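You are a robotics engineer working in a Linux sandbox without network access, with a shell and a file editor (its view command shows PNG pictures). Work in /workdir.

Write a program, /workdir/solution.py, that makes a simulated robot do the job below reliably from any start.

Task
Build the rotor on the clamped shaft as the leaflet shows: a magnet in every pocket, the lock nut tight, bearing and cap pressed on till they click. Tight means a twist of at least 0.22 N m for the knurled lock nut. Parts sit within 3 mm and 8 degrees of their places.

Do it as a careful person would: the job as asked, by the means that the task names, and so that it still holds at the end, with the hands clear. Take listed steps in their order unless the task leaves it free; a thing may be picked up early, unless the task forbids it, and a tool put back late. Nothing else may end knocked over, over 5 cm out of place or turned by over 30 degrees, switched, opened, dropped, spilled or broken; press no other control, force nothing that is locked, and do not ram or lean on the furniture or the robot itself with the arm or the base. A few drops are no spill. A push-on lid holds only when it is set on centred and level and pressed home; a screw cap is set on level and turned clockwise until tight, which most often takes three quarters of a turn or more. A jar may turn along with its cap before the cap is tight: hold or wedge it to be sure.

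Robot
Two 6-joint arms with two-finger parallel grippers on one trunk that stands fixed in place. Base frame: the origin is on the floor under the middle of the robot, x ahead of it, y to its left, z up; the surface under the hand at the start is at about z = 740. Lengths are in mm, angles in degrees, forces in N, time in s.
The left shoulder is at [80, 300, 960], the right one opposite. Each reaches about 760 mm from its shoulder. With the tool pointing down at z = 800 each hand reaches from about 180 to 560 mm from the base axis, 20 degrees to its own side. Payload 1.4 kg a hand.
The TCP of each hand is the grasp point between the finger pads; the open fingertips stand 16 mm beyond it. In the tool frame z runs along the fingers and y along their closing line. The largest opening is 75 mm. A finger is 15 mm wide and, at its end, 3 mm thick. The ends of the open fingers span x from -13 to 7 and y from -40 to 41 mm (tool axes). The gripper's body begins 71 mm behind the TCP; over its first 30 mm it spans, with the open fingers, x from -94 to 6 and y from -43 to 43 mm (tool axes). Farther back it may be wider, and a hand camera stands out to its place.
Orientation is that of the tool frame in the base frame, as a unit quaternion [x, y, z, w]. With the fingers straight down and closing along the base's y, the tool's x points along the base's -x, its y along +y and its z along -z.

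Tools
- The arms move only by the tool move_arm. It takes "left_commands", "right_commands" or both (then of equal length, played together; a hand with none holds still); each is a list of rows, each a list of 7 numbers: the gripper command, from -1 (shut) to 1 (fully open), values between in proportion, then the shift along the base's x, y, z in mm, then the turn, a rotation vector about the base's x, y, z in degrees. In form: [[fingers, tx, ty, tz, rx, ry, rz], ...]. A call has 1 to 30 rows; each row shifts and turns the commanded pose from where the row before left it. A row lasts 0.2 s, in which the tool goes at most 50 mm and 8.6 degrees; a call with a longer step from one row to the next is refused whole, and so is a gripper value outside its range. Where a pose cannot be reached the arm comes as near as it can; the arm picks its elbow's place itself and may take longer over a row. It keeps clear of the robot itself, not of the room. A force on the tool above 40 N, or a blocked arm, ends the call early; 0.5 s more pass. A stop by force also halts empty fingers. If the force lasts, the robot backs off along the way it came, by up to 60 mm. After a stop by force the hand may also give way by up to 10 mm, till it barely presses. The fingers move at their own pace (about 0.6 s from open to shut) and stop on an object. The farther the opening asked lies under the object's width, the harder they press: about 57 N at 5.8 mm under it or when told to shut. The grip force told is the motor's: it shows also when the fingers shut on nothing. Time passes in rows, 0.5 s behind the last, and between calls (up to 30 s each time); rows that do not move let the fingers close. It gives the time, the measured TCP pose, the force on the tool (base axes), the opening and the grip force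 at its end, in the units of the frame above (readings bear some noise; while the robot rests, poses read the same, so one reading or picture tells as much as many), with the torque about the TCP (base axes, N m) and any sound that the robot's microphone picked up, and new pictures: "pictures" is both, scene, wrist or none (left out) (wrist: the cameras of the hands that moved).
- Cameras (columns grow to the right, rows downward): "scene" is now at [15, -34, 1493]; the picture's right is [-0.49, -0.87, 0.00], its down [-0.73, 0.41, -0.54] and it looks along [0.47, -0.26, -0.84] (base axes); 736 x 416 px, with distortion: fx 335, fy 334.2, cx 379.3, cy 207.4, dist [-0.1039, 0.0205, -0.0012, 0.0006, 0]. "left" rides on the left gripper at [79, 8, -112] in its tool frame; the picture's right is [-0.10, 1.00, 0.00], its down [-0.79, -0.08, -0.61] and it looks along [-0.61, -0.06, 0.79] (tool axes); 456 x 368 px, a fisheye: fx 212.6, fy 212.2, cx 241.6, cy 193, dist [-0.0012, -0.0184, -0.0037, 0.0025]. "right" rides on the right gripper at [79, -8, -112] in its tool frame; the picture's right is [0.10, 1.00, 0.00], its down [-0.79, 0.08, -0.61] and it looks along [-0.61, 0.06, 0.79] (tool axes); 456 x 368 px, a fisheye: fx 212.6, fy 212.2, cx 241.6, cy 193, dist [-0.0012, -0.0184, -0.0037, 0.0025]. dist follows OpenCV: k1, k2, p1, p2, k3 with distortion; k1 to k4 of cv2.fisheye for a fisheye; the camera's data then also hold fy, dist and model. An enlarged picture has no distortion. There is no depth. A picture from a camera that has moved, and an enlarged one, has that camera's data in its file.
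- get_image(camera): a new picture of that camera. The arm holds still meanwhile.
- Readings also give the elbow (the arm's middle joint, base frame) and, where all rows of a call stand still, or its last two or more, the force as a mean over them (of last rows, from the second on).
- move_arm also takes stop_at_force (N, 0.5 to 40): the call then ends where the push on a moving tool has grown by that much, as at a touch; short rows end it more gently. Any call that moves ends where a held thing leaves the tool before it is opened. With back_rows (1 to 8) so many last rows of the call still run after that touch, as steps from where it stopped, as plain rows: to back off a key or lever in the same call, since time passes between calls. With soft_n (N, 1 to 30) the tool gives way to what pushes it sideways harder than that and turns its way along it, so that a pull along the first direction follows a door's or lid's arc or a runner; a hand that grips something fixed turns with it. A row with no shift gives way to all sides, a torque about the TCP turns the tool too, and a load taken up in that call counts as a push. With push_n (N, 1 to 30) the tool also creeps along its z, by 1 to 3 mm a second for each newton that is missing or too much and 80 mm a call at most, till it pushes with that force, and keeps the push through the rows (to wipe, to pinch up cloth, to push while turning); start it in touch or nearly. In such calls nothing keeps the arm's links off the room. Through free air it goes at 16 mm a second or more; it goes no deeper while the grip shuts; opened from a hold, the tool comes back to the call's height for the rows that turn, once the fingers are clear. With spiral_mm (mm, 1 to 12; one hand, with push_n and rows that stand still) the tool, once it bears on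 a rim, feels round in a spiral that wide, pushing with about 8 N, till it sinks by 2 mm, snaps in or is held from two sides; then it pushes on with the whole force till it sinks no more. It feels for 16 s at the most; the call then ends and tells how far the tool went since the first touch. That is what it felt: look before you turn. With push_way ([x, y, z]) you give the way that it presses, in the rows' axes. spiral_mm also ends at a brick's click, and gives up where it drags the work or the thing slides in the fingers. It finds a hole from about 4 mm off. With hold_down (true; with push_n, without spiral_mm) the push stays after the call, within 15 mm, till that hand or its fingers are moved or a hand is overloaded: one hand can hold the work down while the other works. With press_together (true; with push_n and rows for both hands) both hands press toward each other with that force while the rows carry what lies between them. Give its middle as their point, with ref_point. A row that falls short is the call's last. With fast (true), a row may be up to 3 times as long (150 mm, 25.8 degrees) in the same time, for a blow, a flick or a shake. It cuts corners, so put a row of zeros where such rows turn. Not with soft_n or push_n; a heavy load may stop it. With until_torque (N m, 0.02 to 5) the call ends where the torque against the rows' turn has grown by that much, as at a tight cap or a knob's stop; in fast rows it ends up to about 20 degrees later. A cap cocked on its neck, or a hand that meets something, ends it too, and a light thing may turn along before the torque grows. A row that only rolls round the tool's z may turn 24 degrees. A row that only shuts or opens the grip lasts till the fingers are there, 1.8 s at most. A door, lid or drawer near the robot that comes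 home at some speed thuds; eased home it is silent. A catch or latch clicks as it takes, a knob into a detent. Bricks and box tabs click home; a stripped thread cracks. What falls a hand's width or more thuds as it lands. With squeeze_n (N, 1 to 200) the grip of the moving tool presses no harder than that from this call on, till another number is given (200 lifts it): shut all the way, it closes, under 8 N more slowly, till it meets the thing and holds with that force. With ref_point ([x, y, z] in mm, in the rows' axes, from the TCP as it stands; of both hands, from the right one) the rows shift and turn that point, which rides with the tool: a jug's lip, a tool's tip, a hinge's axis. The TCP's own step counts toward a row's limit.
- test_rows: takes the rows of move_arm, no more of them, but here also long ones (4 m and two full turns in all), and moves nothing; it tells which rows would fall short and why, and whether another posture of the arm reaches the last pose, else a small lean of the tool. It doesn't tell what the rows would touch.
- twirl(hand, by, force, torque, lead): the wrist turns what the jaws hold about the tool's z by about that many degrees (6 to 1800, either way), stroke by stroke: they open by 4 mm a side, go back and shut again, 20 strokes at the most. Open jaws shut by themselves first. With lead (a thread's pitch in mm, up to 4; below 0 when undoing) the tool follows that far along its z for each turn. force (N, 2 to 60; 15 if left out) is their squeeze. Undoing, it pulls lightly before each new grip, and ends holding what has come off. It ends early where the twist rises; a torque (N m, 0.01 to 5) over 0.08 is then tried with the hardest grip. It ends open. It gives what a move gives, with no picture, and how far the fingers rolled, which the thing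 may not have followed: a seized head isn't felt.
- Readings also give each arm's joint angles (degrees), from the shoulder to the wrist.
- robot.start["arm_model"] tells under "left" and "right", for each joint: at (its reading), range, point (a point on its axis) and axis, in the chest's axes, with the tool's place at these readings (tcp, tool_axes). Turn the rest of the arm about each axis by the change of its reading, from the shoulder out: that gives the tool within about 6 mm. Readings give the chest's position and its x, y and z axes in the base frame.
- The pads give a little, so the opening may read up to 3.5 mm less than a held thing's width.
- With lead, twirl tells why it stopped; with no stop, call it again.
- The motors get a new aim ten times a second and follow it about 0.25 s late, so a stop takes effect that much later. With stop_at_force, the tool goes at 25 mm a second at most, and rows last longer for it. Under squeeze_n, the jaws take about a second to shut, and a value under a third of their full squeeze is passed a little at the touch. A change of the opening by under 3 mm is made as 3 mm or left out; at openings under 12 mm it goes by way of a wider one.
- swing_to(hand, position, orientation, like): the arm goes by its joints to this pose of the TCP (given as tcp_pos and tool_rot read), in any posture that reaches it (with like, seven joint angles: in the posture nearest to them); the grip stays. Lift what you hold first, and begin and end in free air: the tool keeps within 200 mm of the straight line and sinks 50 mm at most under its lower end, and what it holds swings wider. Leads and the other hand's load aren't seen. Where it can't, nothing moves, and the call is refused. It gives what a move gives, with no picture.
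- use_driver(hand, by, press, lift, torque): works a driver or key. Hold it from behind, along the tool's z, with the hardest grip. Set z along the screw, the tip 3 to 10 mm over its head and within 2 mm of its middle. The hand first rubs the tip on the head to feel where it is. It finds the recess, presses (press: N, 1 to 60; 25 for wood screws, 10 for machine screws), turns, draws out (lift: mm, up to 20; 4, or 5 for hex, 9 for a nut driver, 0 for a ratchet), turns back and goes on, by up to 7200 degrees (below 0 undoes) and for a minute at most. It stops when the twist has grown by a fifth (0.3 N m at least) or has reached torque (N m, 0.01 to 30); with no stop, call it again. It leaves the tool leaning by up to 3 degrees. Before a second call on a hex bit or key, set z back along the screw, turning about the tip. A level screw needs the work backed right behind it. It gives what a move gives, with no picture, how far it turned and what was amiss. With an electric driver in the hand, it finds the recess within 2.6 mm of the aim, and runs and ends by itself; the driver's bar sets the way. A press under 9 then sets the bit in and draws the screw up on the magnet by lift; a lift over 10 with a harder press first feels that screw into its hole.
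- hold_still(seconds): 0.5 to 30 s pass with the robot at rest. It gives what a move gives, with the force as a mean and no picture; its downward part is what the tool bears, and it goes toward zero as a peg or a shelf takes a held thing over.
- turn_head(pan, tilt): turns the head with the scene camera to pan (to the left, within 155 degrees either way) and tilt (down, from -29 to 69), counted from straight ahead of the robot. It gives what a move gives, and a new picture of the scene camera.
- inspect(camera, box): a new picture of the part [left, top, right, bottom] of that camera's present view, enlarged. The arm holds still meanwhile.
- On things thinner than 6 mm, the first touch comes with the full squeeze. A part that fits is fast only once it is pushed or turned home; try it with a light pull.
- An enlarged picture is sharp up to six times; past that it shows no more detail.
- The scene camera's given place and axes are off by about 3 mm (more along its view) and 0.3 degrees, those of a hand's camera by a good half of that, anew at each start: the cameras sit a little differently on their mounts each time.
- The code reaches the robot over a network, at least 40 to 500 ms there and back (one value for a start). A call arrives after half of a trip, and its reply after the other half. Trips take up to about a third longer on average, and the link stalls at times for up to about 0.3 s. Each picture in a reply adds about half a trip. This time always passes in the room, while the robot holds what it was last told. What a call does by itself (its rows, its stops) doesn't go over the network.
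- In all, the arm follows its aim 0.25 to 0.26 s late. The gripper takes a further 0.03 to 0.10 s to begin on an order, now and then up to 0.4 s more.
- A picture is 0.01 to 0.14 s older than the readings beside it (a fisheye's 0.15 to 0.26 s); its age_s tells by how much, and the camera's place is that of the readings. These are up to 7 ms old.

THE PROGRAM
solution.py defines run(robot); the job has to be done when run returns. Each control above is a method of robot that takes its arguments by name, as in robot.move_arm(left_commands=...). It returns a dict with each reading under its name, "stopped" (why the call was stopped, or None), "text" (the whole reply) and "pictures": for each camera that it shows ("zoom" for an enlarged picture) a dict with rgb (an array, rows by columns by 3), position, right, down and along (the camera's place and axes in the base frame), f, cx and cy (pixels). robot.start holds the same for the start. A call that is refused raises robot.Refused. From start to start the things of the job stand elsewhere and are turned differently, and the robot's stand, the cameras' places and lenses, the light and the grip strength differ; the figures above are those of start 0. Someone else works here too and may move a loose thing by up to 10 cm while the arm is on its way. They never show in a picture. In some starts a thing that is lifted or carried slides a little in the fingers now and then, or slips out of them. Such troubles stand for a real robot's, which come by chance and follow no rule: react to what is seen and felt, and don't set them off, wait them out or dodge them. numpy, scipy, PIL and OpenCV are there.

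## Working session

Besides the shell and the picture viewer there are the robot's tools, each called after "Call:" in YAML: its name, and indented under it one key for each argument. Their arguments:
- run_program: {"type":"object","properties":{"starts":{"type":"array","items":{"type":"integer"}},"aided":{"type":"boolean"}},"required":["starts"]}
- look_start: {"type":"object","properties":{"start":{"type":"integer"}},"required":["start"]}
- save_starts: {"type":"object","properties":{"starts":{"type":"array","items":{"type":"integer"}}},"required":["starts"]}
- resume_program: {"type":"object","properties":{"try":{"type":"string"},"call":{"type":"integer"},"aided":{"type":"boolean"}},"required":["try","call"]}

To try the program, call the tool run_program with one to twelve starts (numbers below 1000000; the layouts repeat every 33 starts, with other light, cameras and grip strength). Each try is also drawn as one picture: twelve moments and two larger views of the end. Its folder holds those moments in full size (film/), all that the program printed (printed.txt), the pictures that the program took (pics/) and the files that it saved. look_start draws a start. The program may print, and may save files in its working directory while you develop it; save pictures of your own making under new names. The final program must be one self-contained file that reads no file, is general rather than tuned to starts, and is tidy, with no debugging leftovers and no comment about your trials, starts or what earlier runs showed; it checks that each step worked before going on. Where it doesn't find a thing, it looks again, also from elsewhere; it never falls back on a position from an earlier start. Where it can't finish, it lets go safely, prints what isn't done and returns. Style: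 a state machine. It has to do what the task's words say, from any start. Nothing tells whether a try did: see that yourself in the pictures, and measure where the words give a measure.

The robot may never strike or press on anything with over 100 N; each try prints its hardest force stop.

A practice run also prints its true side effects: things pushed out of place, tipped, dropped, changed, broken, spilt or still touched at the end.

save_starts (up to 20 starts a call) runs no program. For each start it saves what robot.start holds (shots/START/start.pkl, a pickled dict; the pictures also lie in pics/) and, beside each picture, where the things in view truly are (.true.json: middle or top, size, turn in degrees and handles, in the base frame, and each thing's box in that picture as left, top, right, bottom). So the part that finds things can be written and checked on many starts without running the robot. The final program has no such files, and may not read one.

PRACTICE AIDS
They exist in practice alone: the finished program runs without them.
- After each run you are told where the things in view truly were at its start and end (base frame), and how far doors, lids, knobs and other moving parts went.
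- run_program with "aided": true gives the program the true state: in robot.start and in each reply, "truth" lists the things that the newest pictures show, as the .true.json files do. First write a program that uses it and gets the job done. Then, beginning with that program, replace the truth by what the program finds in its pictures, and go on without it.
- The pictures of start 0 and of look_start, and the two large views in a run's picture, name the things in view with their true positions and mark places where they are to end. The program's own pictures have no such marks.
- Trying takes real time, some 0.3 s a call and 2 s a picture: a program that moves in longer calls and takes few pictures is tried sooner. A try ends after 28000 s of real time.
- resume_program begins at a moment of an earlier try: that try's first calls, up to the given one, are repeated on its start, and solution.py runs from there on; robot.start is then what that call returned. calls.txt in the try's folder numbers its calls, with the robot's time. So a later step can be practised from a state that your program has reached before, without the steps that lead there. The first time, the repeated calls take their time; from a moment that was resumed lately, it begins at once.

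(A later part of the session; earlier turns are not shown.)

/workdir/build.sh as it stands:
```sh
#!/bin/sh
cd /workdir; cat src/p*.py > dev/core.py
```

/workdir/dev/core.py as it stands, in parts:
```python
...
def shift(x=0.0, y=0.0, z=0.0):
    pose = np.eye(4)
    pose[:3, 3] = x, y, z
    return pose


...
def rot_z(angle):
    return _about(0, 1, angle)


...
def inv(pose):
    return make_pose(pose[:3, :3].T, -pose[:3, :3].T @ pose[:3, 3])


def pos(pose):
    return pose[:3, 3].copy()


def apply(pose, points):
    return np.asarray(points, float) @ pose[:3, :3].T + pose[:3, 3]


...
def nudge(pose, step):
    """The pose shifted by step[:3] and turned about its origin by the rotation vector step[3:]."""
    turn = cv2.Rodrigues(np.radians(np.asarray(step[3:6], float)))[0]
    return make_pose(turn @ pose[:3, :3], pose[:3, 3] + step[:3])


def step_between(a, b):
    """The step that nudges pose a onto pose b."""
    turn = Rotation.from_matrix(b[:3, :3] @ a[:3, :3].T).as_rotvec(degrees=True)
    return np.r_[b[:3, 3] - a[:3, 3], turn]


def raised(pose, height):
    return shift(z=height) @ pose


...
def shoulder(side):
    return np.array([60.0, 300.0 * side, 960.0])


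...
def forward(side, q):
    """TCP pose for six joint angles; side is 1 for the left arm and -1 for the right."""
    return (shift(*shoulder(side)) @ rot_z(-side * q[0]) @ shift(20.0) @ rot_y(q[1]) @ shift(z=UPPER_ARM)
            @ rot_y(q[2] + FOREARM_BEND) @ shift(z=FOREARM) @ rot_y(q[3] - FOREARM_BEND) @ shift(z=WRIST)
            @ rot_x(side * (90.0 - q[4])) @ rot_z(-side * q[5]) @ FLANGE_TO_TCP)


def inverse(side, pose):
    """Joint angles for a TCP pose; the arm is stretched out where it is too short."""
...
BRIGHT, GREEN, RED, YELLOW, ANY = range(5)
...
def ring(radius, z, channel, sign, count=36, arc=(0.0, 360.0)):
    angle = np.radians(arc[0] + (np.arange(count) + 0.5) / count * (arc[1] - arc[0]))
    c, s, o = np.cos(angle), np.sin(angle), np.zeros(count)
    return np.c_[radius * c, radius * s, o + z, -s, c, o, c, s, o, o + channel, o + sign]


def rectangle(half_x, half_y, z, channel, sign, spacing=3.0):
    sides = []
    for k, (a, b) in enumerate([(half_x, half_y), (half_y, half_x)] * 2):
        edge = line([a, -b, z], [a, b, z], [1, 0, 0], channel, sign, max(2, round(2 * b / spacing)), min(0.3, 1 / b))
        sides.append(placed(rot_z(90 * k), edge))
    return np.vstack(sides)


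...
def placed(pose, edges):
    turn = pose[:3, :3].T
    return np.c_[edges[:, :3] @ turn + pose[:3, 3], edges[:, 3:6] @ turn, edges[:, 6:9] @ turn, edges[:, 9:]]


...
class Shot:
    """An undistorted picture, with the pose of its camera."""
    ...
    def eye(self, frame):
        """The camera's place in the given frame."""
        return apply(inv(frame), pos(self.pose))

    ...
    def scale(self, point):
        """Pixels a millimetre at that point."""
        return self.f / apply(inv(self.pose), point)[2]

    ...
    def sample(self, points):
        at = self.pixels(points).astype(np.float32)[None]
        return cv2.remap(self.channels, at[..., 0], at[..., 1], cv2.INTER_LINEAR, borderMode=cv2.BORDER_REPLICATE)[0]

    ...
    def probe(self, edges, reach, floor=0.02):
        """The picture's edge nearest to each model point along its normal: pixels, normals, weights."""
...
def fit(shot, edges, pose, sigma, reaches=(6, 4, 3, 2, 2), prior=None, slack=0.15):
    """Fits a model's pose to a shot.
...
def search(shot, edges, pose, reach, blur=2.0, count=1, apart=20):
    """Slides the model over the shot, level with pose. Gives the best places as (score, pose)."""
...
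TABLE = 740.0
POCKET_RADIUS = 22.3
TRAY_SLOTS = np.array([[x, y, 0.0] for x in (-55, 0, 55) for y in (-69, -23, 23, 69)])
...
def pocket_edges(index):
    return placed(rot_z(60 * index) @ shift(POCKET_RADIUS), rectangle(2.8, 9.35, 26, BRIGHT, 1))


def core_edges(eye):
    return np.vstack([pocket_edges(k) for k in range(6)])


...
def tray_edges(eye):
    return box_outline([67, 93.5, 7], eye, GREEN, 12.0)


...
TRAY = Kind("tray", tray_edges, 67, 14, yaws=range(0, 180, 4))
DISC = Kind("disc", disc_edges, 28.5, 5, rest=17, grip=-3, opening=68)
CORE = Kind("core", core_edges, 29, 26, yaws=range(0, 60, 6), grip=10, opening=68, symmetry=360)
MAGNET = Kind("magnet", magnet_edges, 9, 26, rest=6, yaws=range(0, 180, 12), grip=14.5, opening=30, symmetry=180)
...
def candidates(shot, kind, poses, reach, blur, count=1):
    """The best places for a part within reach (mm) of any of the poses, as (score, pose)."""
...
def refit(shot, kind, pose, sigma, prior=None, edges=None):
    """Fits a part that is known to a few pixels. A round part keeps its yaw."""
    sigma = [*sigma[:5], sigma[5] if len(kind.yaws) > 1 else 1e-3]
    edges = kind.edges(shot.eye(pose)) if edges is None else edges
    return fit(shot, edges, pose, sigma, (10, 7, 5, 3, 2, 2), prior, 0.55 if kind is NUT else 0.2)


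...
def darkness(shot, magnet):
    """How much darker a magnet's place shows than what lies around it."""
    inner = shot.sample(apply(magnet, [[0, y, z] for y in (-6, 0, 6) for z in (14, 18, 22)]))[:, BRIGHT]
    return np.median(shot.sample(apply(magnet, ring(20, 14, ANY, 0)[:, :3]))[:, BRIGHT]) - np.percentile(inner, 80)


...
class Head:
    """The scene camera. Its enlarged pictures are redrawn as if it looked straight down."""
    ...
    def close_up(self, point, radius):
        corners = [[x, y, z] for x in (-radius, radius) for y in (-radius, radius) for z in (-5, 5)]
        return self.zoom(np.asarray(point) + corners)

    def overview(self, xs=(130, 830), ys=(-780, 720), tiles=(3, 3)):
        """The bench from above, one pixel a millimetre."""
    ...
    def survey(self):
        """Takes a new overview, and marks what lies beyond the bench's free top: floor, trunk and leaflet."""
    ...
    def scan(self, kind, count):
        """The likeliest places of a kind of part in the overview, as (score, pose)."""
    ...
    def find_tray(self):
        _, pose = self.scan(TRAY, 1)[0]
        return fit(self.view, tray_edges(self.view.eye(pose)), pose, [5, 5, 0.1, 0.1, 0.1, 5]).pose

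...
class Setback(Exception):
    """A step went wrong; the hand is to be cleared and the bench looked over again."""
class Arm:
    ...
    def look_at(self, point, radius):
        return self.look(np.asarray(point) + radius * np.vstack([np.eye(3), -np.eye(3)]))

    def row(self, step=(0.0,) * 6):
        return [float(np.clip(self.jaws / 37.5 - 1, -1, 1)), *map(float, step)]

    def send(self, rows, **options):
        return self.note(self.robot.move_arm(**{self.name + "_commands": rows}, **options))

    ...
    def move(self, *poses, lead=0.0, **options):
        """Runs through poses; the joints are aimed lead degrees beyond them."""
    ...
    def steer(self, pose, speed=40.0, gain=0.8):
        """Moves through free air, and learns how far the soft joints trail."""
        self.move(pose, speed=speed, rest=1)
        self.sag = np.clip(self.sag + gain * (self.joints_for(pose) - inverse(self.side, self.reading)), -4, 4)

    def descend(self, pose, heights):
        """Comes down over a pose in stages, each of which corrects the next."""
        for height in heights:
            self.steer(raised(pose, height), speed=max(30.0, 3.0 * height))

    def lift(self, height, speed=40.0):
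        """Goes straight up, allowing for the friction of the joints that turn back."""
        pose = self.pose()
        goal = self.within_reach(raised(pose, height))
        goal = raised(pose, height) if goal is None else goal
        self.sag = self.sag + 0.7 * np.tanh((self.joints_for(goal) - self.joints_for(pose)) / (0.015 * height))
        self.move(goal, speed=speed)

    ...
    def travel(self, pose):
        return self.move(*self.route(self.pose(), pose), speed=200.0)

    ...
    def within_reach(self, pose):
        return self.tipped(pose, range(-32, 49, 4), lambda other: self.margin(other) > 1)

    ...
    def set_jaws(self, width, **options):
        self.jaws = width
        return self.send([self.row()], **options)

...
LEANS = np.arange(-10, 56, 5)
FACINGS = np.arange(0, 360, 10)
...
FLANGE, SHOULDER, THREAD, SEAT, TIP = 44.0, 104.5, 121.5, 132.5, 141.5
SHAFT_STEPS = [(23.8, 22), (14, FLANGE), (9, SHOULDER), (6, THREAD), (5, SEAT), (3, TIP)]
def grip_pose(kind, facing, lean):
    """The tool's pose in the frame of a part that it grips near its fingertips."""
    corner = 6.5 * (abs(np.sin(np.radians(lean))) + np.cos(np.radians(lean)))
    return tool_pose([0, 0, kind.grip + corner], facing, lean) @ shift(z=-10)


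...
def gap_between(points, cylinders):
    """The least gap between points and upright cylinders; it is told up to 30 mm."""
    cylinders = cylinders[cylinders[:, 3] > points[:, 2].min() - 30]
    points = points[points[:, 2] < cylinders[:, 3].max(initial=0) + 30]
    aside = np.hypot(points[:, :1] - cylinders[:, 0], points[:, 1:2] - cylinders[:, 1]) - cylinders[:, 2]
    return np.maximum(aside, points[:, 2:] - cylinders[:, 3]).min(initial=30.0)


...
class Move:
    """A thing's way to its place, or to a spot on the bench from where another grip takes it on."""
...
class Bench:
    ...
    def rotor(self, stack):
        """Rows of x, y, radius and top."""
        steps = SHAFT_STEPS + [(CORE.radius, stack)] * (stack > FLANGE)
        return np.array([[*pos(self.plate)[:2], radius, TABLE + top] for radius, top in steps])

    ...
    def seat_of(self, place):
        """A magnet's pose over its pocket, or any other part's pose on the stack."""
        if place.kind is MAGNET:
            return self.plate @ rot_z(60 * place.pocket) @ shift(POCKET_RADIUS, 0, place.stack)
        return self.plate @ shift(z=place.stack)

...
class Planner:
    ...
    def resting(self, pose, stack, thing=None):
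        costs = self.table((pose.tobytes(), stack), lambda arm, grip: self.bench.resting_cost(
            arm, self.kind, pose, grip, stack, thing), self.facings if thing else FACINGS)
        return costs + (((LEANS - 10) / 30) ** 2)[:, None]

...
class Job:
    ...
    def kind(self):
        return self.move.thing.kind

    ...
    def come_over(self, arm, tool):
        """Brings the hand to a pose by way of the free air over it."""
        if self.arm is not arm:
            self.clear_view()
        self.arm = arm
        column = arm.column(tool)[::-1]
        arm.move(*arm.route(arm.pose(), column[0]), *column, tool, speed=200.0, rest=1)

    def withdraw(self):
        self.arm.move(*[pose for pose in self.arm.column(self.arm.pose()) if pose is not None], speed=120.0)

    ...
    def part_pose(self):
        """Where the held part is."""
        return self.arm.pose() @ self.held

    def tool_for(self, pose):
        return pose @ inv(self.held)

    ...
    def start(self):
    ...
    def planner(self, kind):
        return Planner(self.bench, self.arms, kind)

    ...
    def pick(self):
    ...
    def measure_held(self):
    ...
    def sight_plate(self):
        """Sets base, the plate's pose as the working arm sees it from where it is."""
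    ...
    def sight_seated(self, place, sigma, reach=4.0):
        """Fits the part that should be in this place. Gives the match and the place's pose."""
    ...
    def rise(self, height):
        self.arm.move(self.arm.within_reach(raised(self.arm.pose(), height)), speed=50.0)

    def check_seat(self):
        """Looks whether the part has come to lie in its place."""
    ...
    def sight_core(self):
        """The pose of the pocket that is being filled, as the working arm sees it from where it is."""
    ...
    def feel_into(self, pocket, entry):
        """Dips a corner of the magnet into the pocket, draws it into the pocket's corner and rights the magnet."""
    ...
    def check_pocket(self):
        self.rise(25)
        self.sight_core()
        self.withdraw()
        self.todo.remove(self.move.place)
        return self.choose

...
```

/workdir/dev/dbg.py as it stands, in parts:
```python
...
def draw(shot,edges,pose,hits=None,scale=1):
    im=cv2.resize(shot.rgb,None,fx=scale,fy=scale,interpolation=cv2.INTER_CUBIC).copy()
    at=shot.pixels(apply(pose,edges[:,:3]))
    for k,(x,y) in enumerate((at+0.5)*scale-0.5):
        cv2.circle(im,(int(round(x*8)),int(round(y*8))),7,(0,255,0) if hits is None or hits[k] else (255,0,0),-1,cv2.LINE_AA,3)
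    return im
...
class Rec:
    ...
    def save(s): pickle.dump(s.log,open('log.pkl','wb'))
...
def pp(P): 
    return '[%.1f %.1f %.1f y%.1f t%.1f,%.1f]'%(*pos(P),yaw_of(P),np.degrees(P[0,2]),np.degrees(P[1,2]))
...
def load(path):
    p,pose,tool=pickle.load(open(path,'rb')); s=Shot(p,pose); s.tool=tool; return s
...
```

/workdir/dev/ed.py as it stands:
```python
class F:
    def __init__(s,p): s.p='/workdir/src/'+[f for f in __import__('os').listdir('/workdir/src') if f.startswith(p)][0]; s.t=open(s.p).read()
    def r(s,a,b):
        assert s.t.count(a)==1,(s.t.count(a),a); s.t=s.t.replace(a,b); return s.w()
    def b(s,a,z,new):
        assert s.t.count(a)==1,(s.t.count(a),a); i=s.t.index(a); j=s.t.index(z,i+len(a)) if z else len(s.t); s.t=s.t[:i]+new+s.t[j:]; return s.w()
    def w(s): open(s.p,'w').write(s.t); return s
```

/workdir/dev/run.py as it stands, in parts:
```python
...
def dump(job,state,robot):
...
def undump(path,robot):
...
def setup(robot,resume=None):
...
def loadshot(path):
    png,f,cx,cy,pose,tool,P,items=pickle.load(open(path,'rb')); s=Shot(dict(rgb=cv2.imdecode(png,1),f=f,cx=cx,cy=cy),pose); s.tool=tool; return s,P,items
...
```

View /tmp/a.png

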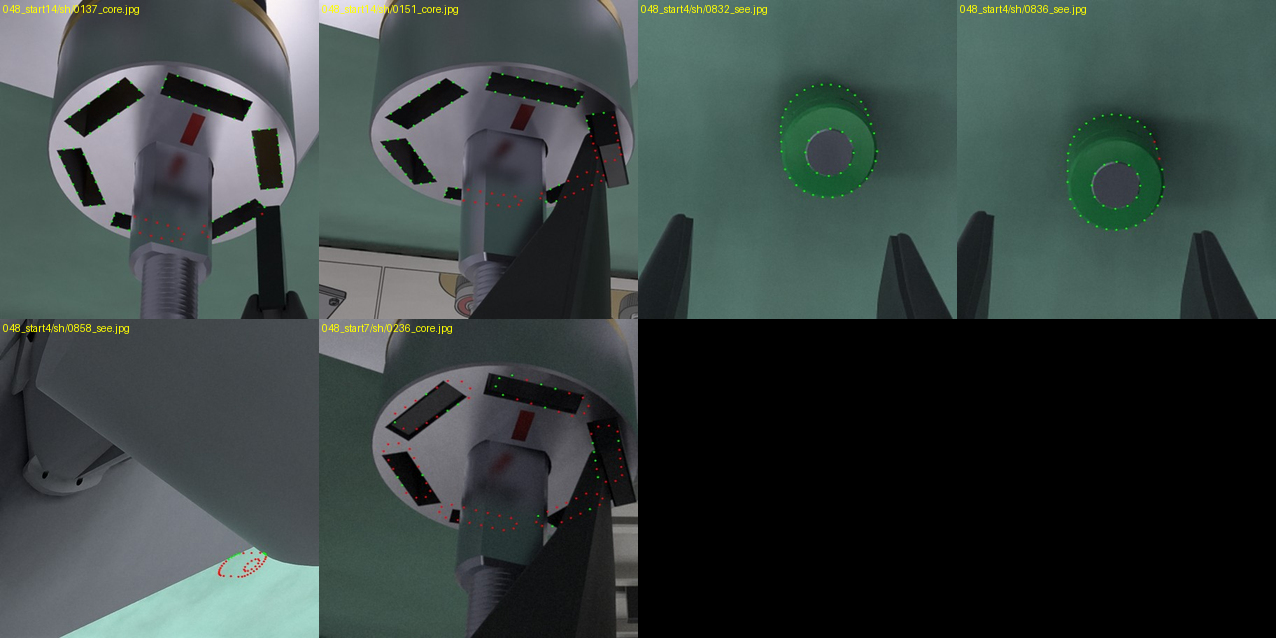

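```bash
cd /workdir && grep -h "out of reach" runs/04[6-8]*/log.txt | sed 's/.*{//' | cut -c1-260 | sort | uniq -c | sort -rn | head -4; grep -c "out of reach" runs/04[6-8]*/log.txt | tr '\n' ' '; cd dev; python - <<'E'
from run import *
import glob
job,_=undump(sorted(glob.glob('../runs/048_start8/st/*.pkl'),key=lambda p:int(p.split('/')[-1][:-4]))[1],None)
print([t.kind.name[:2] for t in job.bench.things])
H=job.head; print([(round(s,2),pp(p)) for s,p in H.scan(TRAY,2)])
t=H.find_tray(); print(pp(t))
ims=[draw(H.view,tray_edges(H.view.eye(t)),t)[230:720,330:900]]
for r in ('048_start2/sh/0[23]*overview.pk','048_start14/sh/*overview.pk'):
    f=sorted(glob.glob('../runs/'+r))
    if f: ims.append(loadshot(f[-1])[0].rgb[230:720,330:750])
cv2.imwrite('/tmp/a.png',np.hstack(ims)[...,::-1])
E
```

```text
      2 'right hand out of reach, approached as far as the arm can': "row 1 (row 1: the arm would meet the robot's body; short by 5.0 mm and 1.0 degrees)"}
      1 'right hand out of reach, approached as far as the arm can': 'row 3 (row 3: joint 4 at its end (1 is at the shoulder); short by 8.0 mm and 1.0 degrees)'}
      1 'right hand out of reach, approached as far as the arm can': 'row 14 (row 14: joint 4 at its end (1 is at the shoulder); short by 14.0 mm and 3.0 degrees)'}
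      1 'right hand out of reach, approached as far as the arm can': 'row 1 (row 1: joint 4 at its end (1 is at the shoulder); short by 26.0 mm and 6.0 degrees)'}
runs/046_start0/log.txt:0 runs/046_start5/log.txt:0 runs/047_start1/log.txt:0 runs/047_start5/log.txt:0 runs/048_start14/log.txt:0 runs/048_start2/log.txt:0 runs/048_start4/log.txt:9 runs/048_start6/log.txt:0 runs/048_start7/log.txt:0 runs/048_start8/log.txt:0 ['co', 'co', 'di', 'di', 'be', 'ca', 'nu', 'ma', 'ma', 'ma', 'ma', 'ma', 'ma', 'ma', 'ma', 'ma']
[(0.66, '[414.1 183.0 740.0 y156.0 t0.0,0.0]'), (0.37, '[582.0 -316.9 740.0 y24.0 t0.0,0.0]')]
[414.2 183.1 740.0 y157.1 t-0.0,0.0]
```

View /tmp/a.png

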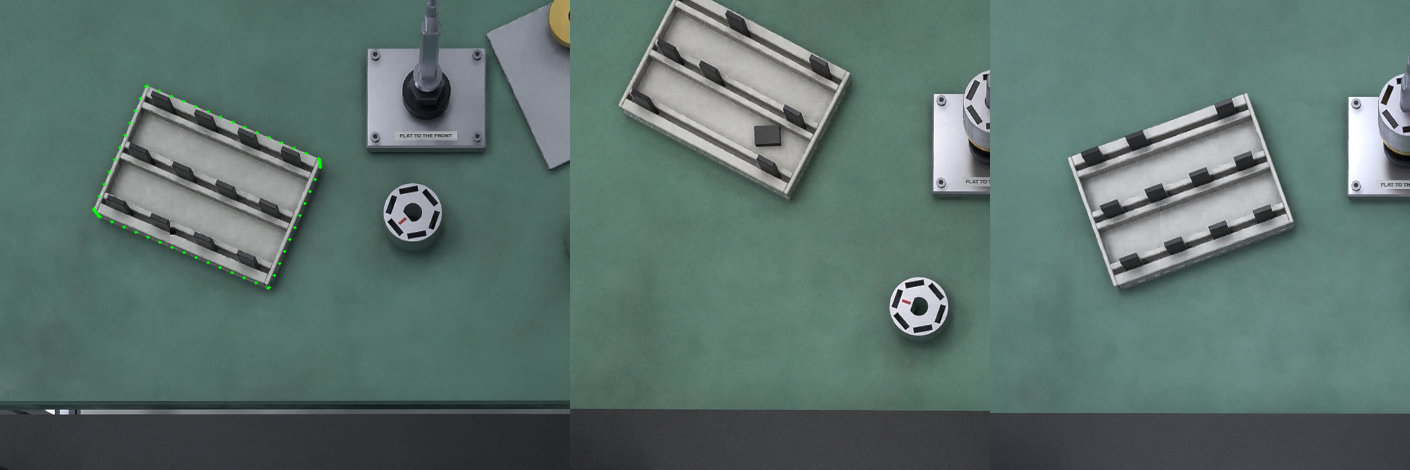

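```bash
cd /workdir/dev && cat > /tmp/t.py <<'E'
import sys; sys.path.insert(0,'/workdir/dev')
from run import *
import glob,re
F=[[],[]]
for r in ('046_start0','047_start1','047_start5','048_start4','048_start6','048_start8','048_start2'):
    filled=set(); V=[[],[]]; E=[]
    for l in open('../runs/%s/notes.txt'%r):
        w=l.split()
        if w[1]=='carry': pk=w[3]
        if w[1]=='==':
            st=w[2]
            if st=='slide_on': filled=set()
            if st=='check_pocket': filled.add(int(pk))
        if w[1]=='core' and st=='check_pocket':
            s,P,_=loadshot('../runs/%s/sh/%04d_core.pk'%(r,int(w[0]))); eye=pos(s.pose)
            rot=np.array([[*P[:2,3],a,TABLE+b] for a,b in SHAFT_STEPS[2:]])
            for k in range(6):
                Q=P@rot_z(60*k)@shift(POCKET_RADIUS,0,26)
                pts=apply(Q,[[0,y,0] for y in (-6,-3,0,3,6)])
                if gap_between(np.linspace(np.tile(eye,(5,1)),pts,150).reshape(-1,3),rot)<1: continue
                inner=placed(Q,rectangle(2.0,8.5,-0.3,BRIGHT,-1))
                mid=np.median(s.sample(pts)[:,BRIGHT]); gap=np.median([s.sample(apply(Q,[[x,y,0] for x in np.arange(-2.8,2.9,.2)]))[:,BRIGHT].min() for y in (-6,-3,0,3,6)])
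                V[k in filled].append(mid-gap)
            e=placed(P,pocket_edges(int(pk))); f,n,t=s.probe(e,3); E.append((t>0).mean())
    print(r,'empty',np.percentile(V[0],[5,50,95,100]).round(2),'full',np.percentile(V[1],[0,5,50,95]).round(2),'rim',np.round(E,1))
E
python /tmp/t.py; cat > /tmp/t2.py <<'E'
import sys; sys.path.insert(0,'/workdir/dev')
from run import *
import glob
V=[Shot(*pickle.load(open(pickle.load(open('lay/%d.pkl'%n,'rb'))[0],'rb'))) for n in (0,2,3,7,8,9)]+[loadshot(sorted(glob.glob('../runs/048_start%d/sh/*overview.pk'%n))[-1])[0] for n in (2,8,4)]
for s in V:
    H=Head(None); H.overview=lambda:s; H.survey(); t=H.find_tray(); o=[]
    for slot in TRAY_SLOTS:
        g=t@shift(*slot)@shift(z=6)
        d=max(np.median(s.sample(apply(g,ring(20,8,ANY,0)[:,:3]))[:,BRIGHT])-np.percentile(s.sample(apply(g,[[dx,y+dy,z] for y in (-5,0,5) for z in (18,21,24)]))[:,BRIGHT],80) for dx in (-1.5,0,1.5) for dy in (-4,0,4))
        o.append(d)
    print(np.sort(o).round(2))
E
python /tmp/t2.py
```

```text
046_start0 empty [0.05 0.1  0.3  0.33] full [0.02 0.09 0.61 0.96] rim [1.  1.  1.  1.  1.  0.4 1.  1.  1.  1.  1.  0.5]
047_start1 empty [0.01 0.11 0.3  0.32] full [0.14 0.22 0.53 0.91] rim [0.3 1.  1.  0.6 1.  1.  1.  1.  1.  1.  1.  1. ]
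047_start5 empty [0.01 0.13 0.41 0.64] full [0.06 0.1  0.56 0.91] rim [0.3 1.  1.  1.  0.2 0.2 1.  1.  1.  1.  1.  0.4]
048_start4 empty [0.03 0.15 0.35 0.38] full [0.03 0.04 0.35 0.97] rim [1.  1.  1.  1.  1.  0.6 1.  1.  1.  1.  1.  0.4]
048_start6 empty [0.07 0.14 0.24 0.27] full [0.04 0.06 0.43 0.91] rim [1. 1. 1. 1. 1. 1. 1. 1. 1. 1. 1. 1.]
048_start8 empty [0.06 0.14 0.32 0.42] full [0.01 0.04 0.5  0.78] rim [1.  1.  1.  0.3 1. ]
048_start2 empty [0.05 0.1  0.3  0.31] full [0.11 0.2  0.43 0.8 ] rim [1. 1. 1. 1.]
[0.29 0.3  0.36 0.45 0.57 0.61 0.64 0.64 0.66 0.66 0.71 0.74]
[0.39 0.5  0.54 0.55 0.62 0.65 0.73 0.74 0.76 0.82 0.83 0.84]
[0.35 0.46 0.57 0.58 0.64 0.66 0.7  0.77 0.79 0.81 0.89 0.91]
[0.34 0.57 0.6  0.66 0.71 0.75 0.79 0.82 0.98 0.99 1.06 1.09]
[0.49 0.49 0.53 0.58 0.6  0.71 0.72 0.73 0.76 0.76 0.77 0.79]
[0.05 0.14 0.31 0.58 0.76 0.8  0.9  0.9  0.9  1.   1.03 1.15]
[-0.39 -0.31 -0.11 -0.1  -0.09  0.37  0.6   0.62  0.65  0.76  0.78  0.81]
[-0.44 -0.34 -0.18 -0.16 -0.13 -0.03  0.51  0.54  0.71  0.74  0.77  0.79]
[-0.44 -0.37 -0.32 -0.29 -0.15 -0.14 -0.08 -0.07 -0.07 -0.07 -0.07 -0.06]
```

```bash
cd /workdir/dev && python - <<'E'
from ed import F
f=F('p3')
f.b('def darkness','def find_part','''def darkness(shot, magnet):
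    """How much darker the upper part of a standing magnet shows than what lies around it."""
    inner = shot.sample(apply(magnet, [[0, y, z] for y in (-5, 0, 5) for z in (18, 21, 24)]))[:, BRIGHT]
    return np.median(shot.sample(apply(magnet, ring(20, 8, ANY, 0)[:, :3]))[:, BRIGHT]) - np.percentile(inner, 80)


''')
f=F('p4')
f.b('''                score, pose = candidates(shot, MAGNET''','''        return magnets''','''                _, pose = candidates(shot, MAGNET, [guess], (8, 8), 1.5)[0]
                match = refit(shot, MAGNET, pose, [3, 3, 0.3, 0.3, 0.3, 1])
                note("slot", match.share, darkness(shot, match.pose), pos(inv(guess) @ match.pose).round(1))
                if darkness(shot, match.pose) > 0.2 and match.share > 0.25:
                    magnets.append(match.pose)
''')
f.r('(8, 8), 1.5','8, 1.5')
f=F('p5')
f.r('''                break
        return reply
''','''                break
            if any("out of reach" in key for key in reply):
                self.command = forward(self.side, inverse(self.side, self.reading) + self.sag)
                raise Setback("the %s arm fell short" % self.name)
        return reply
''')
f=F('p6')
f.r('''        self.things, self.fixtures = [], []
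''','''        self.things, self.fixtures, self.misses = [], [], []
''')
f.r('''        return np.vstack([self.rotor(stack) + [0, 0, 5, 3]''','''        rows += [[*shoulder(side)[:2], 85, 1100] for side in (1, -1)]
        return np.vstack([self.rotor(stack) + [0, 0, 5, 3]''')
f.b('''        if np.isfinite(cost) and not self.in_sight''','''    def viewpoint''','''        if np.isfinite(cost):
            cost += 8 * (not self.in_sight(pos(tools[1] @ arm.mount), kind, pose, stack))
            cost += 5 * sum(np.abs(step_between(miss, tools[0])).max() < 22 for miss in self.misses)
        return cost

''')
f.b('''    def in_sight''','''    def awkwardness''','''    def unhidden(self, eye, points, stack):
        """Whether the rotor leaves the view of all these points free."""
        rays = np.linspace(np.tile(eye, (len(points), 1)), points, 40)[:-1].reshape(-1, 3)
        return gap_between(rays, self.rotor(stack)) > 0

    def in_sight(self, eye, kind, pose, stack):
        return self.unhidden(eye, apply(pose, ring(0.8 * kind.radius, kind.height, ANY, 0, 6)[:, :3]), stack)

''')
f.r('''            stations = shift(z=-7), entry''','''            stations = shift(z=-entry.depth), entry''')
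f.r('''        self.tips = (16.0, 12.0) if MAGNET.width(grip) < 9 else (12.0, 7.0)
''','''        self.tips, self.depth = ((16, 12), 12) if MAGNET.width(grip) < 9 else ((12, 7), 7)
''')
f.r('''        by_edges = self.kind is MAGNET and np.isin(FACINGS, (0, 180))
''','')
f.r(' + 2.5 * by_edges','')
f=F('p7')
f.b('''    def sight_core(self):''','''    def feel_into''','''    def sight_pocket(self):
        """The pose of the pocket that is being filled as the working arm sees it, and how much of its rim shows."""
        place = self.move.place
        guess = self.plate @ shift(z=place.stack - CORE.height)
        shot = self.arm.look_at(apply(guess, [0, 0, CORE.height]), 36)
        edges = core_edges(None)
        _, pose = search(shot, edges, guess, 7 * shot.scale(pos(guess)), 2.0)[0]
        match = max((fit(shot, edges, pose @ rot_z(turn), [3, 3, 1.5, 0.5, 0.5, 3], (8, 5, 3, 2, 2), guess)
                     for turn in (0, -5, 5)), key=lambda match: match.share)
        note("core", match.share, inv(guess) @ match.pose, shot=shot, edges=edges, match=match)
        pocket = match.pose @ rot_z(60 * place.pocket) @ shift(POCKET_RADIUS, 0, CORE.height)
        if match.share < 0.4:
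            return self.bench.seat_of(place), 0.0
        return pocket, np.split(match.hits, 6)[place.pocket].mean()

    def insert_magnet(self):
        arm, place = self.arm, self.move.place
        over = self.tool_for(raised(self.bench.seat_of(place), 18))
        entries = [entry for cost, entry in self.bench.entries(arm, place, inv(self.held)) if np.isfinite(cost)]
        self.come_over(arm, raised(over, 4))
        for entry in (entries * 2)[:2]:
            arm.steer(over)
            self.measure_held()
            pocket, _ = self.sight_pocket()
            if self.feel_into(pocket, entry):
                self.release_magnet(pocket)
                return self.check_pocket
            arm.move(self.tool_for(raised(pocket, 4)), self.tool_for(raised(pocket, 15)), speed=30.0)
        raise Setback("the magnet does not go into its pocket")

    def release_magnet(self, pocket):
        """Opens the jaws a little. A finger on the shaft's side is tipped away from it, so that it cannot jam."""
        arm, width = self.arm, MAGNET.width(inv(self.held))
        arm.move(self.tool_for(raised(pocket, -9)), speed=20.0)
        note("in", inv(pocket) @ self.part_pose())
        tips = apply(arm.pose(), [0, 0, 12])
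        turn = nudge(np.eye(4), np.r_[0, 0, 0, 7 * pocket[:3, 1] * (width < 9)])
        arm.sag[:], arm.jaws, self.held = 0, width + 8, None
        arm.move(arm.pose(), shift(*tips) @ turn @ shift(*-tips) @ arm.pose(), speed=35.0)
        note("open", arm.width, arm.force, arm.reply[arm.name + "_wrist_torque"])
        self.rise(TIP + 12)

''')
f.b('''    def check_pocket(self):''','''    def start_nut''','''    def check_pocket(self):
        """Looks from where the shaft does not hide the pocket. A magnet that stands out hides the pocket's rim."""
        arm, place = self.arm, self.move.place
        seat = self.bench.seat_of(place)
        rim = apply(seat, [[-2.8, y, 1] for y in (-9, 0, 9)])
        for turn in (0, 30, -30, 55, -55, 80, -80):
            view = arm.within_reach(seat @ rot_z(turn) @ inv(seat) @ arm.pose())
            if view is not None and self.bench.unhidden(pos(view @ arm.mount), rim, place.stack):
                arm.move(view, rest=1)
                break
        pocket, shown = self.sight_pocket()
        note("rim", turn, shown)
        self.move.checks += 1
        if shown < 0.7 and self.move.checks < 3:
            return self.tap_magnet
        if shown < 0.4:
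            raise Setback("the magnet is not home in its pocket")
        return self.place_done

    def tap_magnet(self):
        """Pushes a magnet that has stuck in its pocket down with the shut fingertips."""
        arm, grip = self.arm, self.move.seated_grip
        arm.set_jaws(0)
        arm.travel(raised(self.bench.seat_of(self.move.place) @ grip, TIP - self.move.place.stack))
        tool = raised(self.sight_pocket()[0] @ grip, -MAGNET.grip)
        arm.descend(tool, (40, 30, 22))
        arm.move(raised(tool, -5), speed=15.0)
        self.rise(TIP + 12)
        return self.check_pocket

    def place_done(self):
        place = self.move.place
        self.withdraw()
        self.todo.remove(place)
        if place.kind is not MAGNET:
            self.top = place
        if place.kind in (DISC, CORE):
            self.bench.stack = place.stack + place.kind.height
        return self.choose

''')
f.b('''    def rise(self, height):''','''    def sight_pocket''','''    def check_seat(self):
        """Looks whether the part has come to lie in its place."""
        place = self.move.place
        self.rise(max(self.arm.pose()[2, 3] - TABLE + 14, 122))
        self.sight_plate()
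        match, seat = self.sight_seated(place, [0.5, 0.5, 4, 1, 1, 2], 7.0)
        return self.place_done

''')
f.r('''        self.rise(30)
''','''        self.rise(SHOULDER + 25)
''')
f.r('''    def clear_view(self):''','''    def rise(self, height):
        """Brings the fingertips up to a height over the bench, in steps that the hand must be seen to follow."""
        arm = self.arm
        for step in (12, 25, 100):
            step = min(step, TABLE + height - apply(arm.pose(), [0, 0, 16])[2])
            if step > 2:
                before = arm.pose()[2, 3]
                arm.lift(step, speed=max(30.0, 1.5 * step))
                if arm.pose()[2, 3] < before + step - 12:
                    arm.relax()
                    raise Setback("the %s hand is caught" % arm.name)

    def clear_view(self):''')
f.r('''        arm = self.arm
        arm.sag[:] = 0
        arm.move(arm.pose())
        arm.set_jaws(opening)
''','''        self.arm.relax()
        self.arm.set_jaws(opening)
''')
f.r('''                move.place, self.held = place, self.held @ rot_z(-turn)
''','''                move.place, self.held = place, self.held @ rot_z(-turn)
                move.seated_grip = inv(self.held)
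''')
F('p6').r('self.tries = 0','self.tries, self.checks, self.seated_grip = 0, 0, None')
F('p5').r('''    def route(self''','''    def relax(self):
        """Takes the strain out of the joints."""
        self.sag[:] = 0
        self.move(self.pose())

    def route(self''')
E
cat > sol_drop.py <<'E'
import sys; sys.path.insert(0,'/workdir/dev')
from run import *
def run(robot):
    robot,job,state,note=setup(robot)
    job.start(); rng=np.random.default_rng(1); b=job.bench
    order=[t for t in b.things if t.kind is MAGNET][::2]+[t for t in b.things if t.kind is not MAGNET]
    for t in order:
        try:
            P=job.planner(t.kind); c=P.resting(t.pose,b.stack,t); a,l,f=np.unravel_index(c.argmin(),c.shape)
            job.move=Move(0,job.arms[a],grip_pose(t.kind,FACINGS[f],LEANS[l]),t,None,False)
            job.withdraw=lambda:None; job.pick(); del job.withdraw
            arm=job.arm; h=rng.uniform(50,110); n=int(h/24)+1
            step=step_between(arm.command,raised(arm.command,24)); rows=[arm.row(step)]*(n-1); arm.jaws=min(arm.width+5,75); rows+=[arm.row(step)]*2
            arm.send(rows); arm.command=raised(arm.command,24*(n+1)); job.withdraw(); job.held=None
        except Exception as e: note('ERR',traceback.format_exc()[-200:])
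    job.clear_view(); job.head.survey(); note('overview',shot=job.head.view); T={}
    for x in (250,400,550):
        for y in (-500,-350,-200,-50,100,250):
            job.head.close_up([x,y,745],90)
            for t in robot.log[-1][2].get('truth',[]): T[t['name'],tuple(np.round(t['centre']))]=t
    for (k,_),t in T.items():
        s=job.head.close_up(t['centre'],45); note('TR',k,t['centre'],t['size'],t['yaw'],t['tilt'],shot=s)
    dump(job,job.recover,robot); robot.save()
E
cp sol_drop.py ../solution.py; ../build.sh
```

```text
(no output)
```

Call:
run_program:
  starts: [0,1,6,8]
  aided: true

```text
start 0: the program ran to its end; ended at 338 s after 266 calls; force stops 0; side effects: none; picture: runs/049_start0/film.png
truly, at the start (base frame, mm): balance disc middle [652.0, -313.0, 759.0], turned -107.0 degrees; rotor core middle [558.0, 27.0, 753.0], turned -82.0 degrees; magnet block middle [341.0, 199.0, 759.0], turned -82.0 degrees; magnet block middle [348.0, 153.0, 759.0], turned -82.0 degrees; magnet block middle [354.0, 108.0, 759.0], turned -82.0 degrees; magnet block middle [361.0, 62.0, 759.0], turned -82.0 degrees; magnet block middle [395.0, 207.0, 759.0], turned -82.0 degrees; magnet block middle [402.0, 161.0, 759.0], turned -82.0 degrees; balance disc middle [625.0, -404.0, 759.0], turned -107.0 degrees; rotor core middle [614.0, -528.0, 758.0], turned -132.0 degrees; magnet block middle [409.0, 116.0, 759.0], turned -82.0 degrees; magnet block middle [415.0, 70.0, 759.0], turned -82.0 degrees; magnet block middle [450.0, 215.0, 759.0], turned -82.0 degrees; magnet block middle [456.0, 169.0, 759.0], turned -82.0 degrees; magnet block middle [463.0, 124.0, 759.0], turned -82.0 degrees; magnet block middle [470.0, 78.0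, 759.0], turned -82.0 degrees
truly, at the end (base frame, mm): balance disc middle [655.0, -268.0, 747.0], turned -139.0 degrees; rotor core middle [556.0, 32.0, 753.0], turned -81.0 degrees; magnet block middle [340.0, 199.0, 759.0], turned -82.0 degrees; magnet block middle [346.0, 150.0, 757.0], turned 12.0 degrees; magnet block middle [353.0, 108.0, 759.0], turned -82.0 degrees; magnet block middle [323.0, 127.0, 742.0], turned -19.0 degrees; magnet block middle [395.0, 207.0, 759.0], turned -82.0 degrees; magnet block middle [418.0, 161.0, 754.0], turned -82.0 degrees; balance disc middle [649.0, -424.0, 753.0], turned -107.0 degrees; rotor core middle [607.0, -528.0, 758.0], turned -131.0 degrees; magnet block middle [408.0, 116.0, 759.0], turned -82.0 degrees; magnet block middle [414.0, 73.0, 759.0], turned -82.0 degrees; magnet block middle [449.0, 215.0, 759.0], turned -82.0 degrees; magnet block middle [455.0, 172.0, 759.0], turned -82.0 degrees; magnet block middle [462.0, 124.0, 759.0], turned -82.0 degrees; magnet block middle [520.0, 90.0, 742.0], turned -31.0 degrees

start 1: the program ran to its end; ended at 459 s after 270 calls; force stops 0; side effects: none; picture: runs/049_start1/film.png
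truly, at the start (base frame, mm): balance disc middle [495.0, -304.0, 759.0], turned -88.0 degrees; rotor core middle [244.0, -306.0, 753.0], turned -48.0 degrees; magnet block middle [397.0, 166.0, 759.0], turned -82.0 degrees; magnet block middle [403.0, 120.0, 759.0], turned -82.0 degrees; magnet block middle [409.0, 75.0, 759.0], turned -82.0 degrees; magnet block middle [415.0, 29.0, 759.0], turned -82.0 degrees; magnet block middle [451.0, 173.0, 759.0], turned -82.0 degrees; magnet block middle [457.0, 127.0, 759.0], turned -82.0 degrees; balance disc middle [498.0, -399.0, 759.0], turned -88.0 degrees; rotor core middle [365.0, -306.0, 757.0], turned -72.0 degrees; magnet block middle [463.0, 82.0, 759.0], turned -82.0 degrees; magnet block middle [469.0, 36.0, 759.0], turned -82.0 degrees; magnet block middle [506.0, 180.0, 759.0], turned -82.0 degrees; magnet block middle [512.0, 135.0, 759.0], turned -82.0 degrees; magnet block middle [518.0, 89.0, 759.0], turned -82.0 degrees; magnet block middle [524.0, 44.0, 759.0], turned -82.0 degrees
truly, at the end (base frame, mm): balance disc middle [495.0, -303.0, 759.0], turned -90.0 degrees; rotor core middle [233.0, -311.0, 753.0], turned -46.0 degrees; magnet block middle [406.0, 169.0, 759.0], turned -83.0 degrees; magnet block middle [411.0, 123.0, 759.0], turned -83.0 degrees; magnet block middle [416.0, 78.0, 759.0], turned -83.0 degrees; magnet block middle [382.0, 28.0, 742.0], turned -89.0 degrees; magnet block middle [460.0, 175.0, 759.0], turned -83.0 degrees; magnet block middle [466.0, 129.0, 759.0], turned -83.0 degrees; balance disc middle [499.0, -405.0, 761.0], turned -88.0 degrees; rotor core middle [359.0, -307.0, 756.0], turned -72.0 degrees; magnet block middle [471.0, 84.0, 759.0], turned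 -83.0 degrees; magnet block middle [501.0, 42.0, 748.0], turned -67.0 degrees; magnet block middle [515.0, 182.0, 759.0], turned -83.0 degrees; magnet block middle [505.0, 129.0, 754.0], turned -83.0 degrees; magnet block middle [525.0, 90.0, 759.0], turned -83.0 degrees; magnet block middle [446.0, -28.0, 742.0], turned 36.0 degrees

start 6: the program ran to its end; ended at 417 s after 273 calls; force stops 0; side effects: none; picture: runs/049_start6/film.png
truly, at the start (base frame, mm): balance disc middle [533.0, -291.0, 759.0], turned -86.0 degrees; rotor core middle [593.0, 0.0, 753.0], turned 39.0 degrees; magnet block middle [359.0, 220.0, 759.0], turned -72.0 degrees; magnet block middle [373.0, 176.0, 759.0], turned -72.0 degrees; magnet block middle [387.0, 133.0, 759.0], turned -72.0 degrees; magnet block middle [402.0, 89.0, 759.0], turned -72.0 degrees; magnet block middle [411.0, 237.0, 759.0], turned -72.0 degrees; magnet block middle [425.0, 194.0, 759.0], turned -72.0 degrees; balance disc middle [541.0, -386.0, 759.0], turned -86.0 degrees; rotor core middle [340.0, -483.0, 753.0], turned 100.0 degrees; magnet block middle [439.0, 150.0, 759.0], turned -72.0 degrees; magnet block middle [454.0, 106.0, 759.0], turned -72.0 degrees; magnet block middle [463.0, 254.0, 759.0], turned -72.0 degrees; magnet block middle [477.0, 211.0, 759.0], turned -72.0 degrees; magnet block middle [492.0, 167.0, 759.0], turned -72.0 degrees; magnet block middle [506.0, 123.0, 759.0], turned -72.0 degrees
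truly, at the end (base frame, mm): balance disc middle [534.0, -292.0, 759.0], turned -87.0 degrees; rotor core middle [580.0, 9.0, 753.0], turned 39.0 degrees; magnet block middle [360.0, 221.0, 759.0], turned -72.0 degrees; magnet block middle [406.0, 164.0, 748.0], turned -112.0 degrees; magnet block middle [388.0, 133.0, 759.0], turned -72.0 degrees; magnet block middle [403.0, 86.0, 759.0], turned -72.0 degrees; magnet block middle [412.0, 238.0, 759.0], turned -72.0 degrees; magnet block middle [427.0, 192.0, 759.0], turned -72.0 degrees; balance disc middle [540.0, -386.0, 759.0], turned -86.0 degrees; rotor core middle [260.0, -453.0, 753.0], turned 38.0 degrees; magnet block middle [440.0, 150.0, 759.0], turned -72.0 degrees; magnet block middle [279.0, 141.0, 742.0], turned 12.0 degrees; magnet block middle [465.0, 255.0, 759.0], turned -72.0 degrees; magnet block middle [482.0, 210.0, 757.0], turned -70.0 degrees; magnet block middle [493.0, 167.0, 759.0], turned -72.0 degrees; magnet block middle [504.0, 121.0, 757.0], turned -88.0 degrees

start 8: the program crashed; ended at 432 s after 224 calls; force stops 1, the hardest at 43 N; side effects: none; picture: runs/049_start8/film.png
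truly, at the start (base frame, mm): balance disc middle [577.0, -179.0, 759.0], turned -65.0 degrees; rotor core middle [381.0, -16.0, 753.0], turned -140.0 degrees; magnet block middle [391.0, 274.0, 759.0], turned -113.0 degrees; magnet block middle [373.0, 231.0, 759.0], turned -113.0 degrees; magnet block middle [355.0, 189.0, 759.0], turned -113.0 degrees; magnet block middle [337.0, 147.0, 759.0], turned -113.0 degrees; magnet block middle [442.0, 252.0, 759.0], turned -113.0 degrees; magnet block middle [424.0, 210.0, 759.0], turned -113.0 degrees; balance disc middle [617.0, -266.0, 759.0], turned -65.0 degrees; rotor core middle [363.0, -200.0, 753.0], turned -23.0 degrees; magnet block middle [406.0, 167.0, 759.0], turned -113.0 degrees; magnet block middle [388.0, 125.0, 759.0], turned -113.0 degrees; magnet block middle [492.0, 230.0, 759.0], turned -113.0 degrees; magnet block middle [474.0, 188.0, 759.0], turned -113.0 degrees; magnet block middle [456.0, 146.0, 759.0], turned -113.0 degrees; magnet block middle [438.0, 104.0, 759.0], turned -113.0 degrees
truly, at the end (base frame, mm): balance disc middle [627.0, -174.0, 746.0], turned -63.0 degrees; rotor core middle [380.0, -18.0, 753.0], turned -140.0 degrees; magnet block middle [438.0, 338.0, 742.0], turned -162.0 degrees; magnet block middle [372.0, 232.0, 759.0], turned -113.0 degrees; magnet block middle [234.0, 278.0, 742.0], turned -35.0 degrees; magnet block middle [336.0, 147.0, 759.0], turned -113.0 degrees; magnet block middle [456.0, 214.0, 748.0], turned 18.0 degrees; magnet block middle [423.0, 210.0, 759.0], turned -113.0 degrees; balance disc middle [600.0, -268.0, 758.0], turned -73.0 degrees; rotor core middle [362.0, -200.0, 753.0], turned -23.0 degrees; magnet block middle [401.0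, 171.0, 757.0], turned -111.0 degrees; magnet block middle [387.0, 125.0, 759.0], turned -113.0 degrees; magnet block middle [516.0, 487.0, 749.0], turned -112.0 degrees; magnet block middle [474.0, 188.0, 759.0], turned -113.0 degrees; magnet block middle [440.0, 150.0, 754.0], turned -113.0 degrees; magnet block middle [437.0, 104.0, 759.0], turned -113.0 degrees
Traceback (most recent call last):
  File "solution.py", line 16, in run
    job.clear_view(); job.head.survey(); note('overview',shot=job.head.view); T={}
    ~~~~~~~~~~~~~~^^
  File "/workdir/dev/core.py", line 1205, in clear_view
    self.arm.travel(self.arm.parking())
    ~~~~~~~~~~~~~~~^^^^^^^^^^^^^^^^^^^^
  File "/workdir/dev/core.py", line 799, in travel
    return self.move(*self.route(self.pose(), pose), speed=200.0)
           ~~~~~~~~~^^^^^^^^^^^^^^^^^^^^^^^^^^^^^^^^^^^^^^^^^^^^^
  File "/workdir/dev/core.py", line 756, in move
    return self.drive(commands, **options)
           ~~~~~~~~~~^^^^^^^^^^^^^^^^^^^^^
  File "/workdir/dev/core.py", line 741, in drive
    raise Setback("the %s arm was stopped: %s" % (self.name, reply["stopped"]))
core.Setback: the right arm was stopped: stopped in row 3 (right hand): the force on the tool passed its limit at 43 N (the readings are from after the stop); the commanded pose is now the measured one
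```

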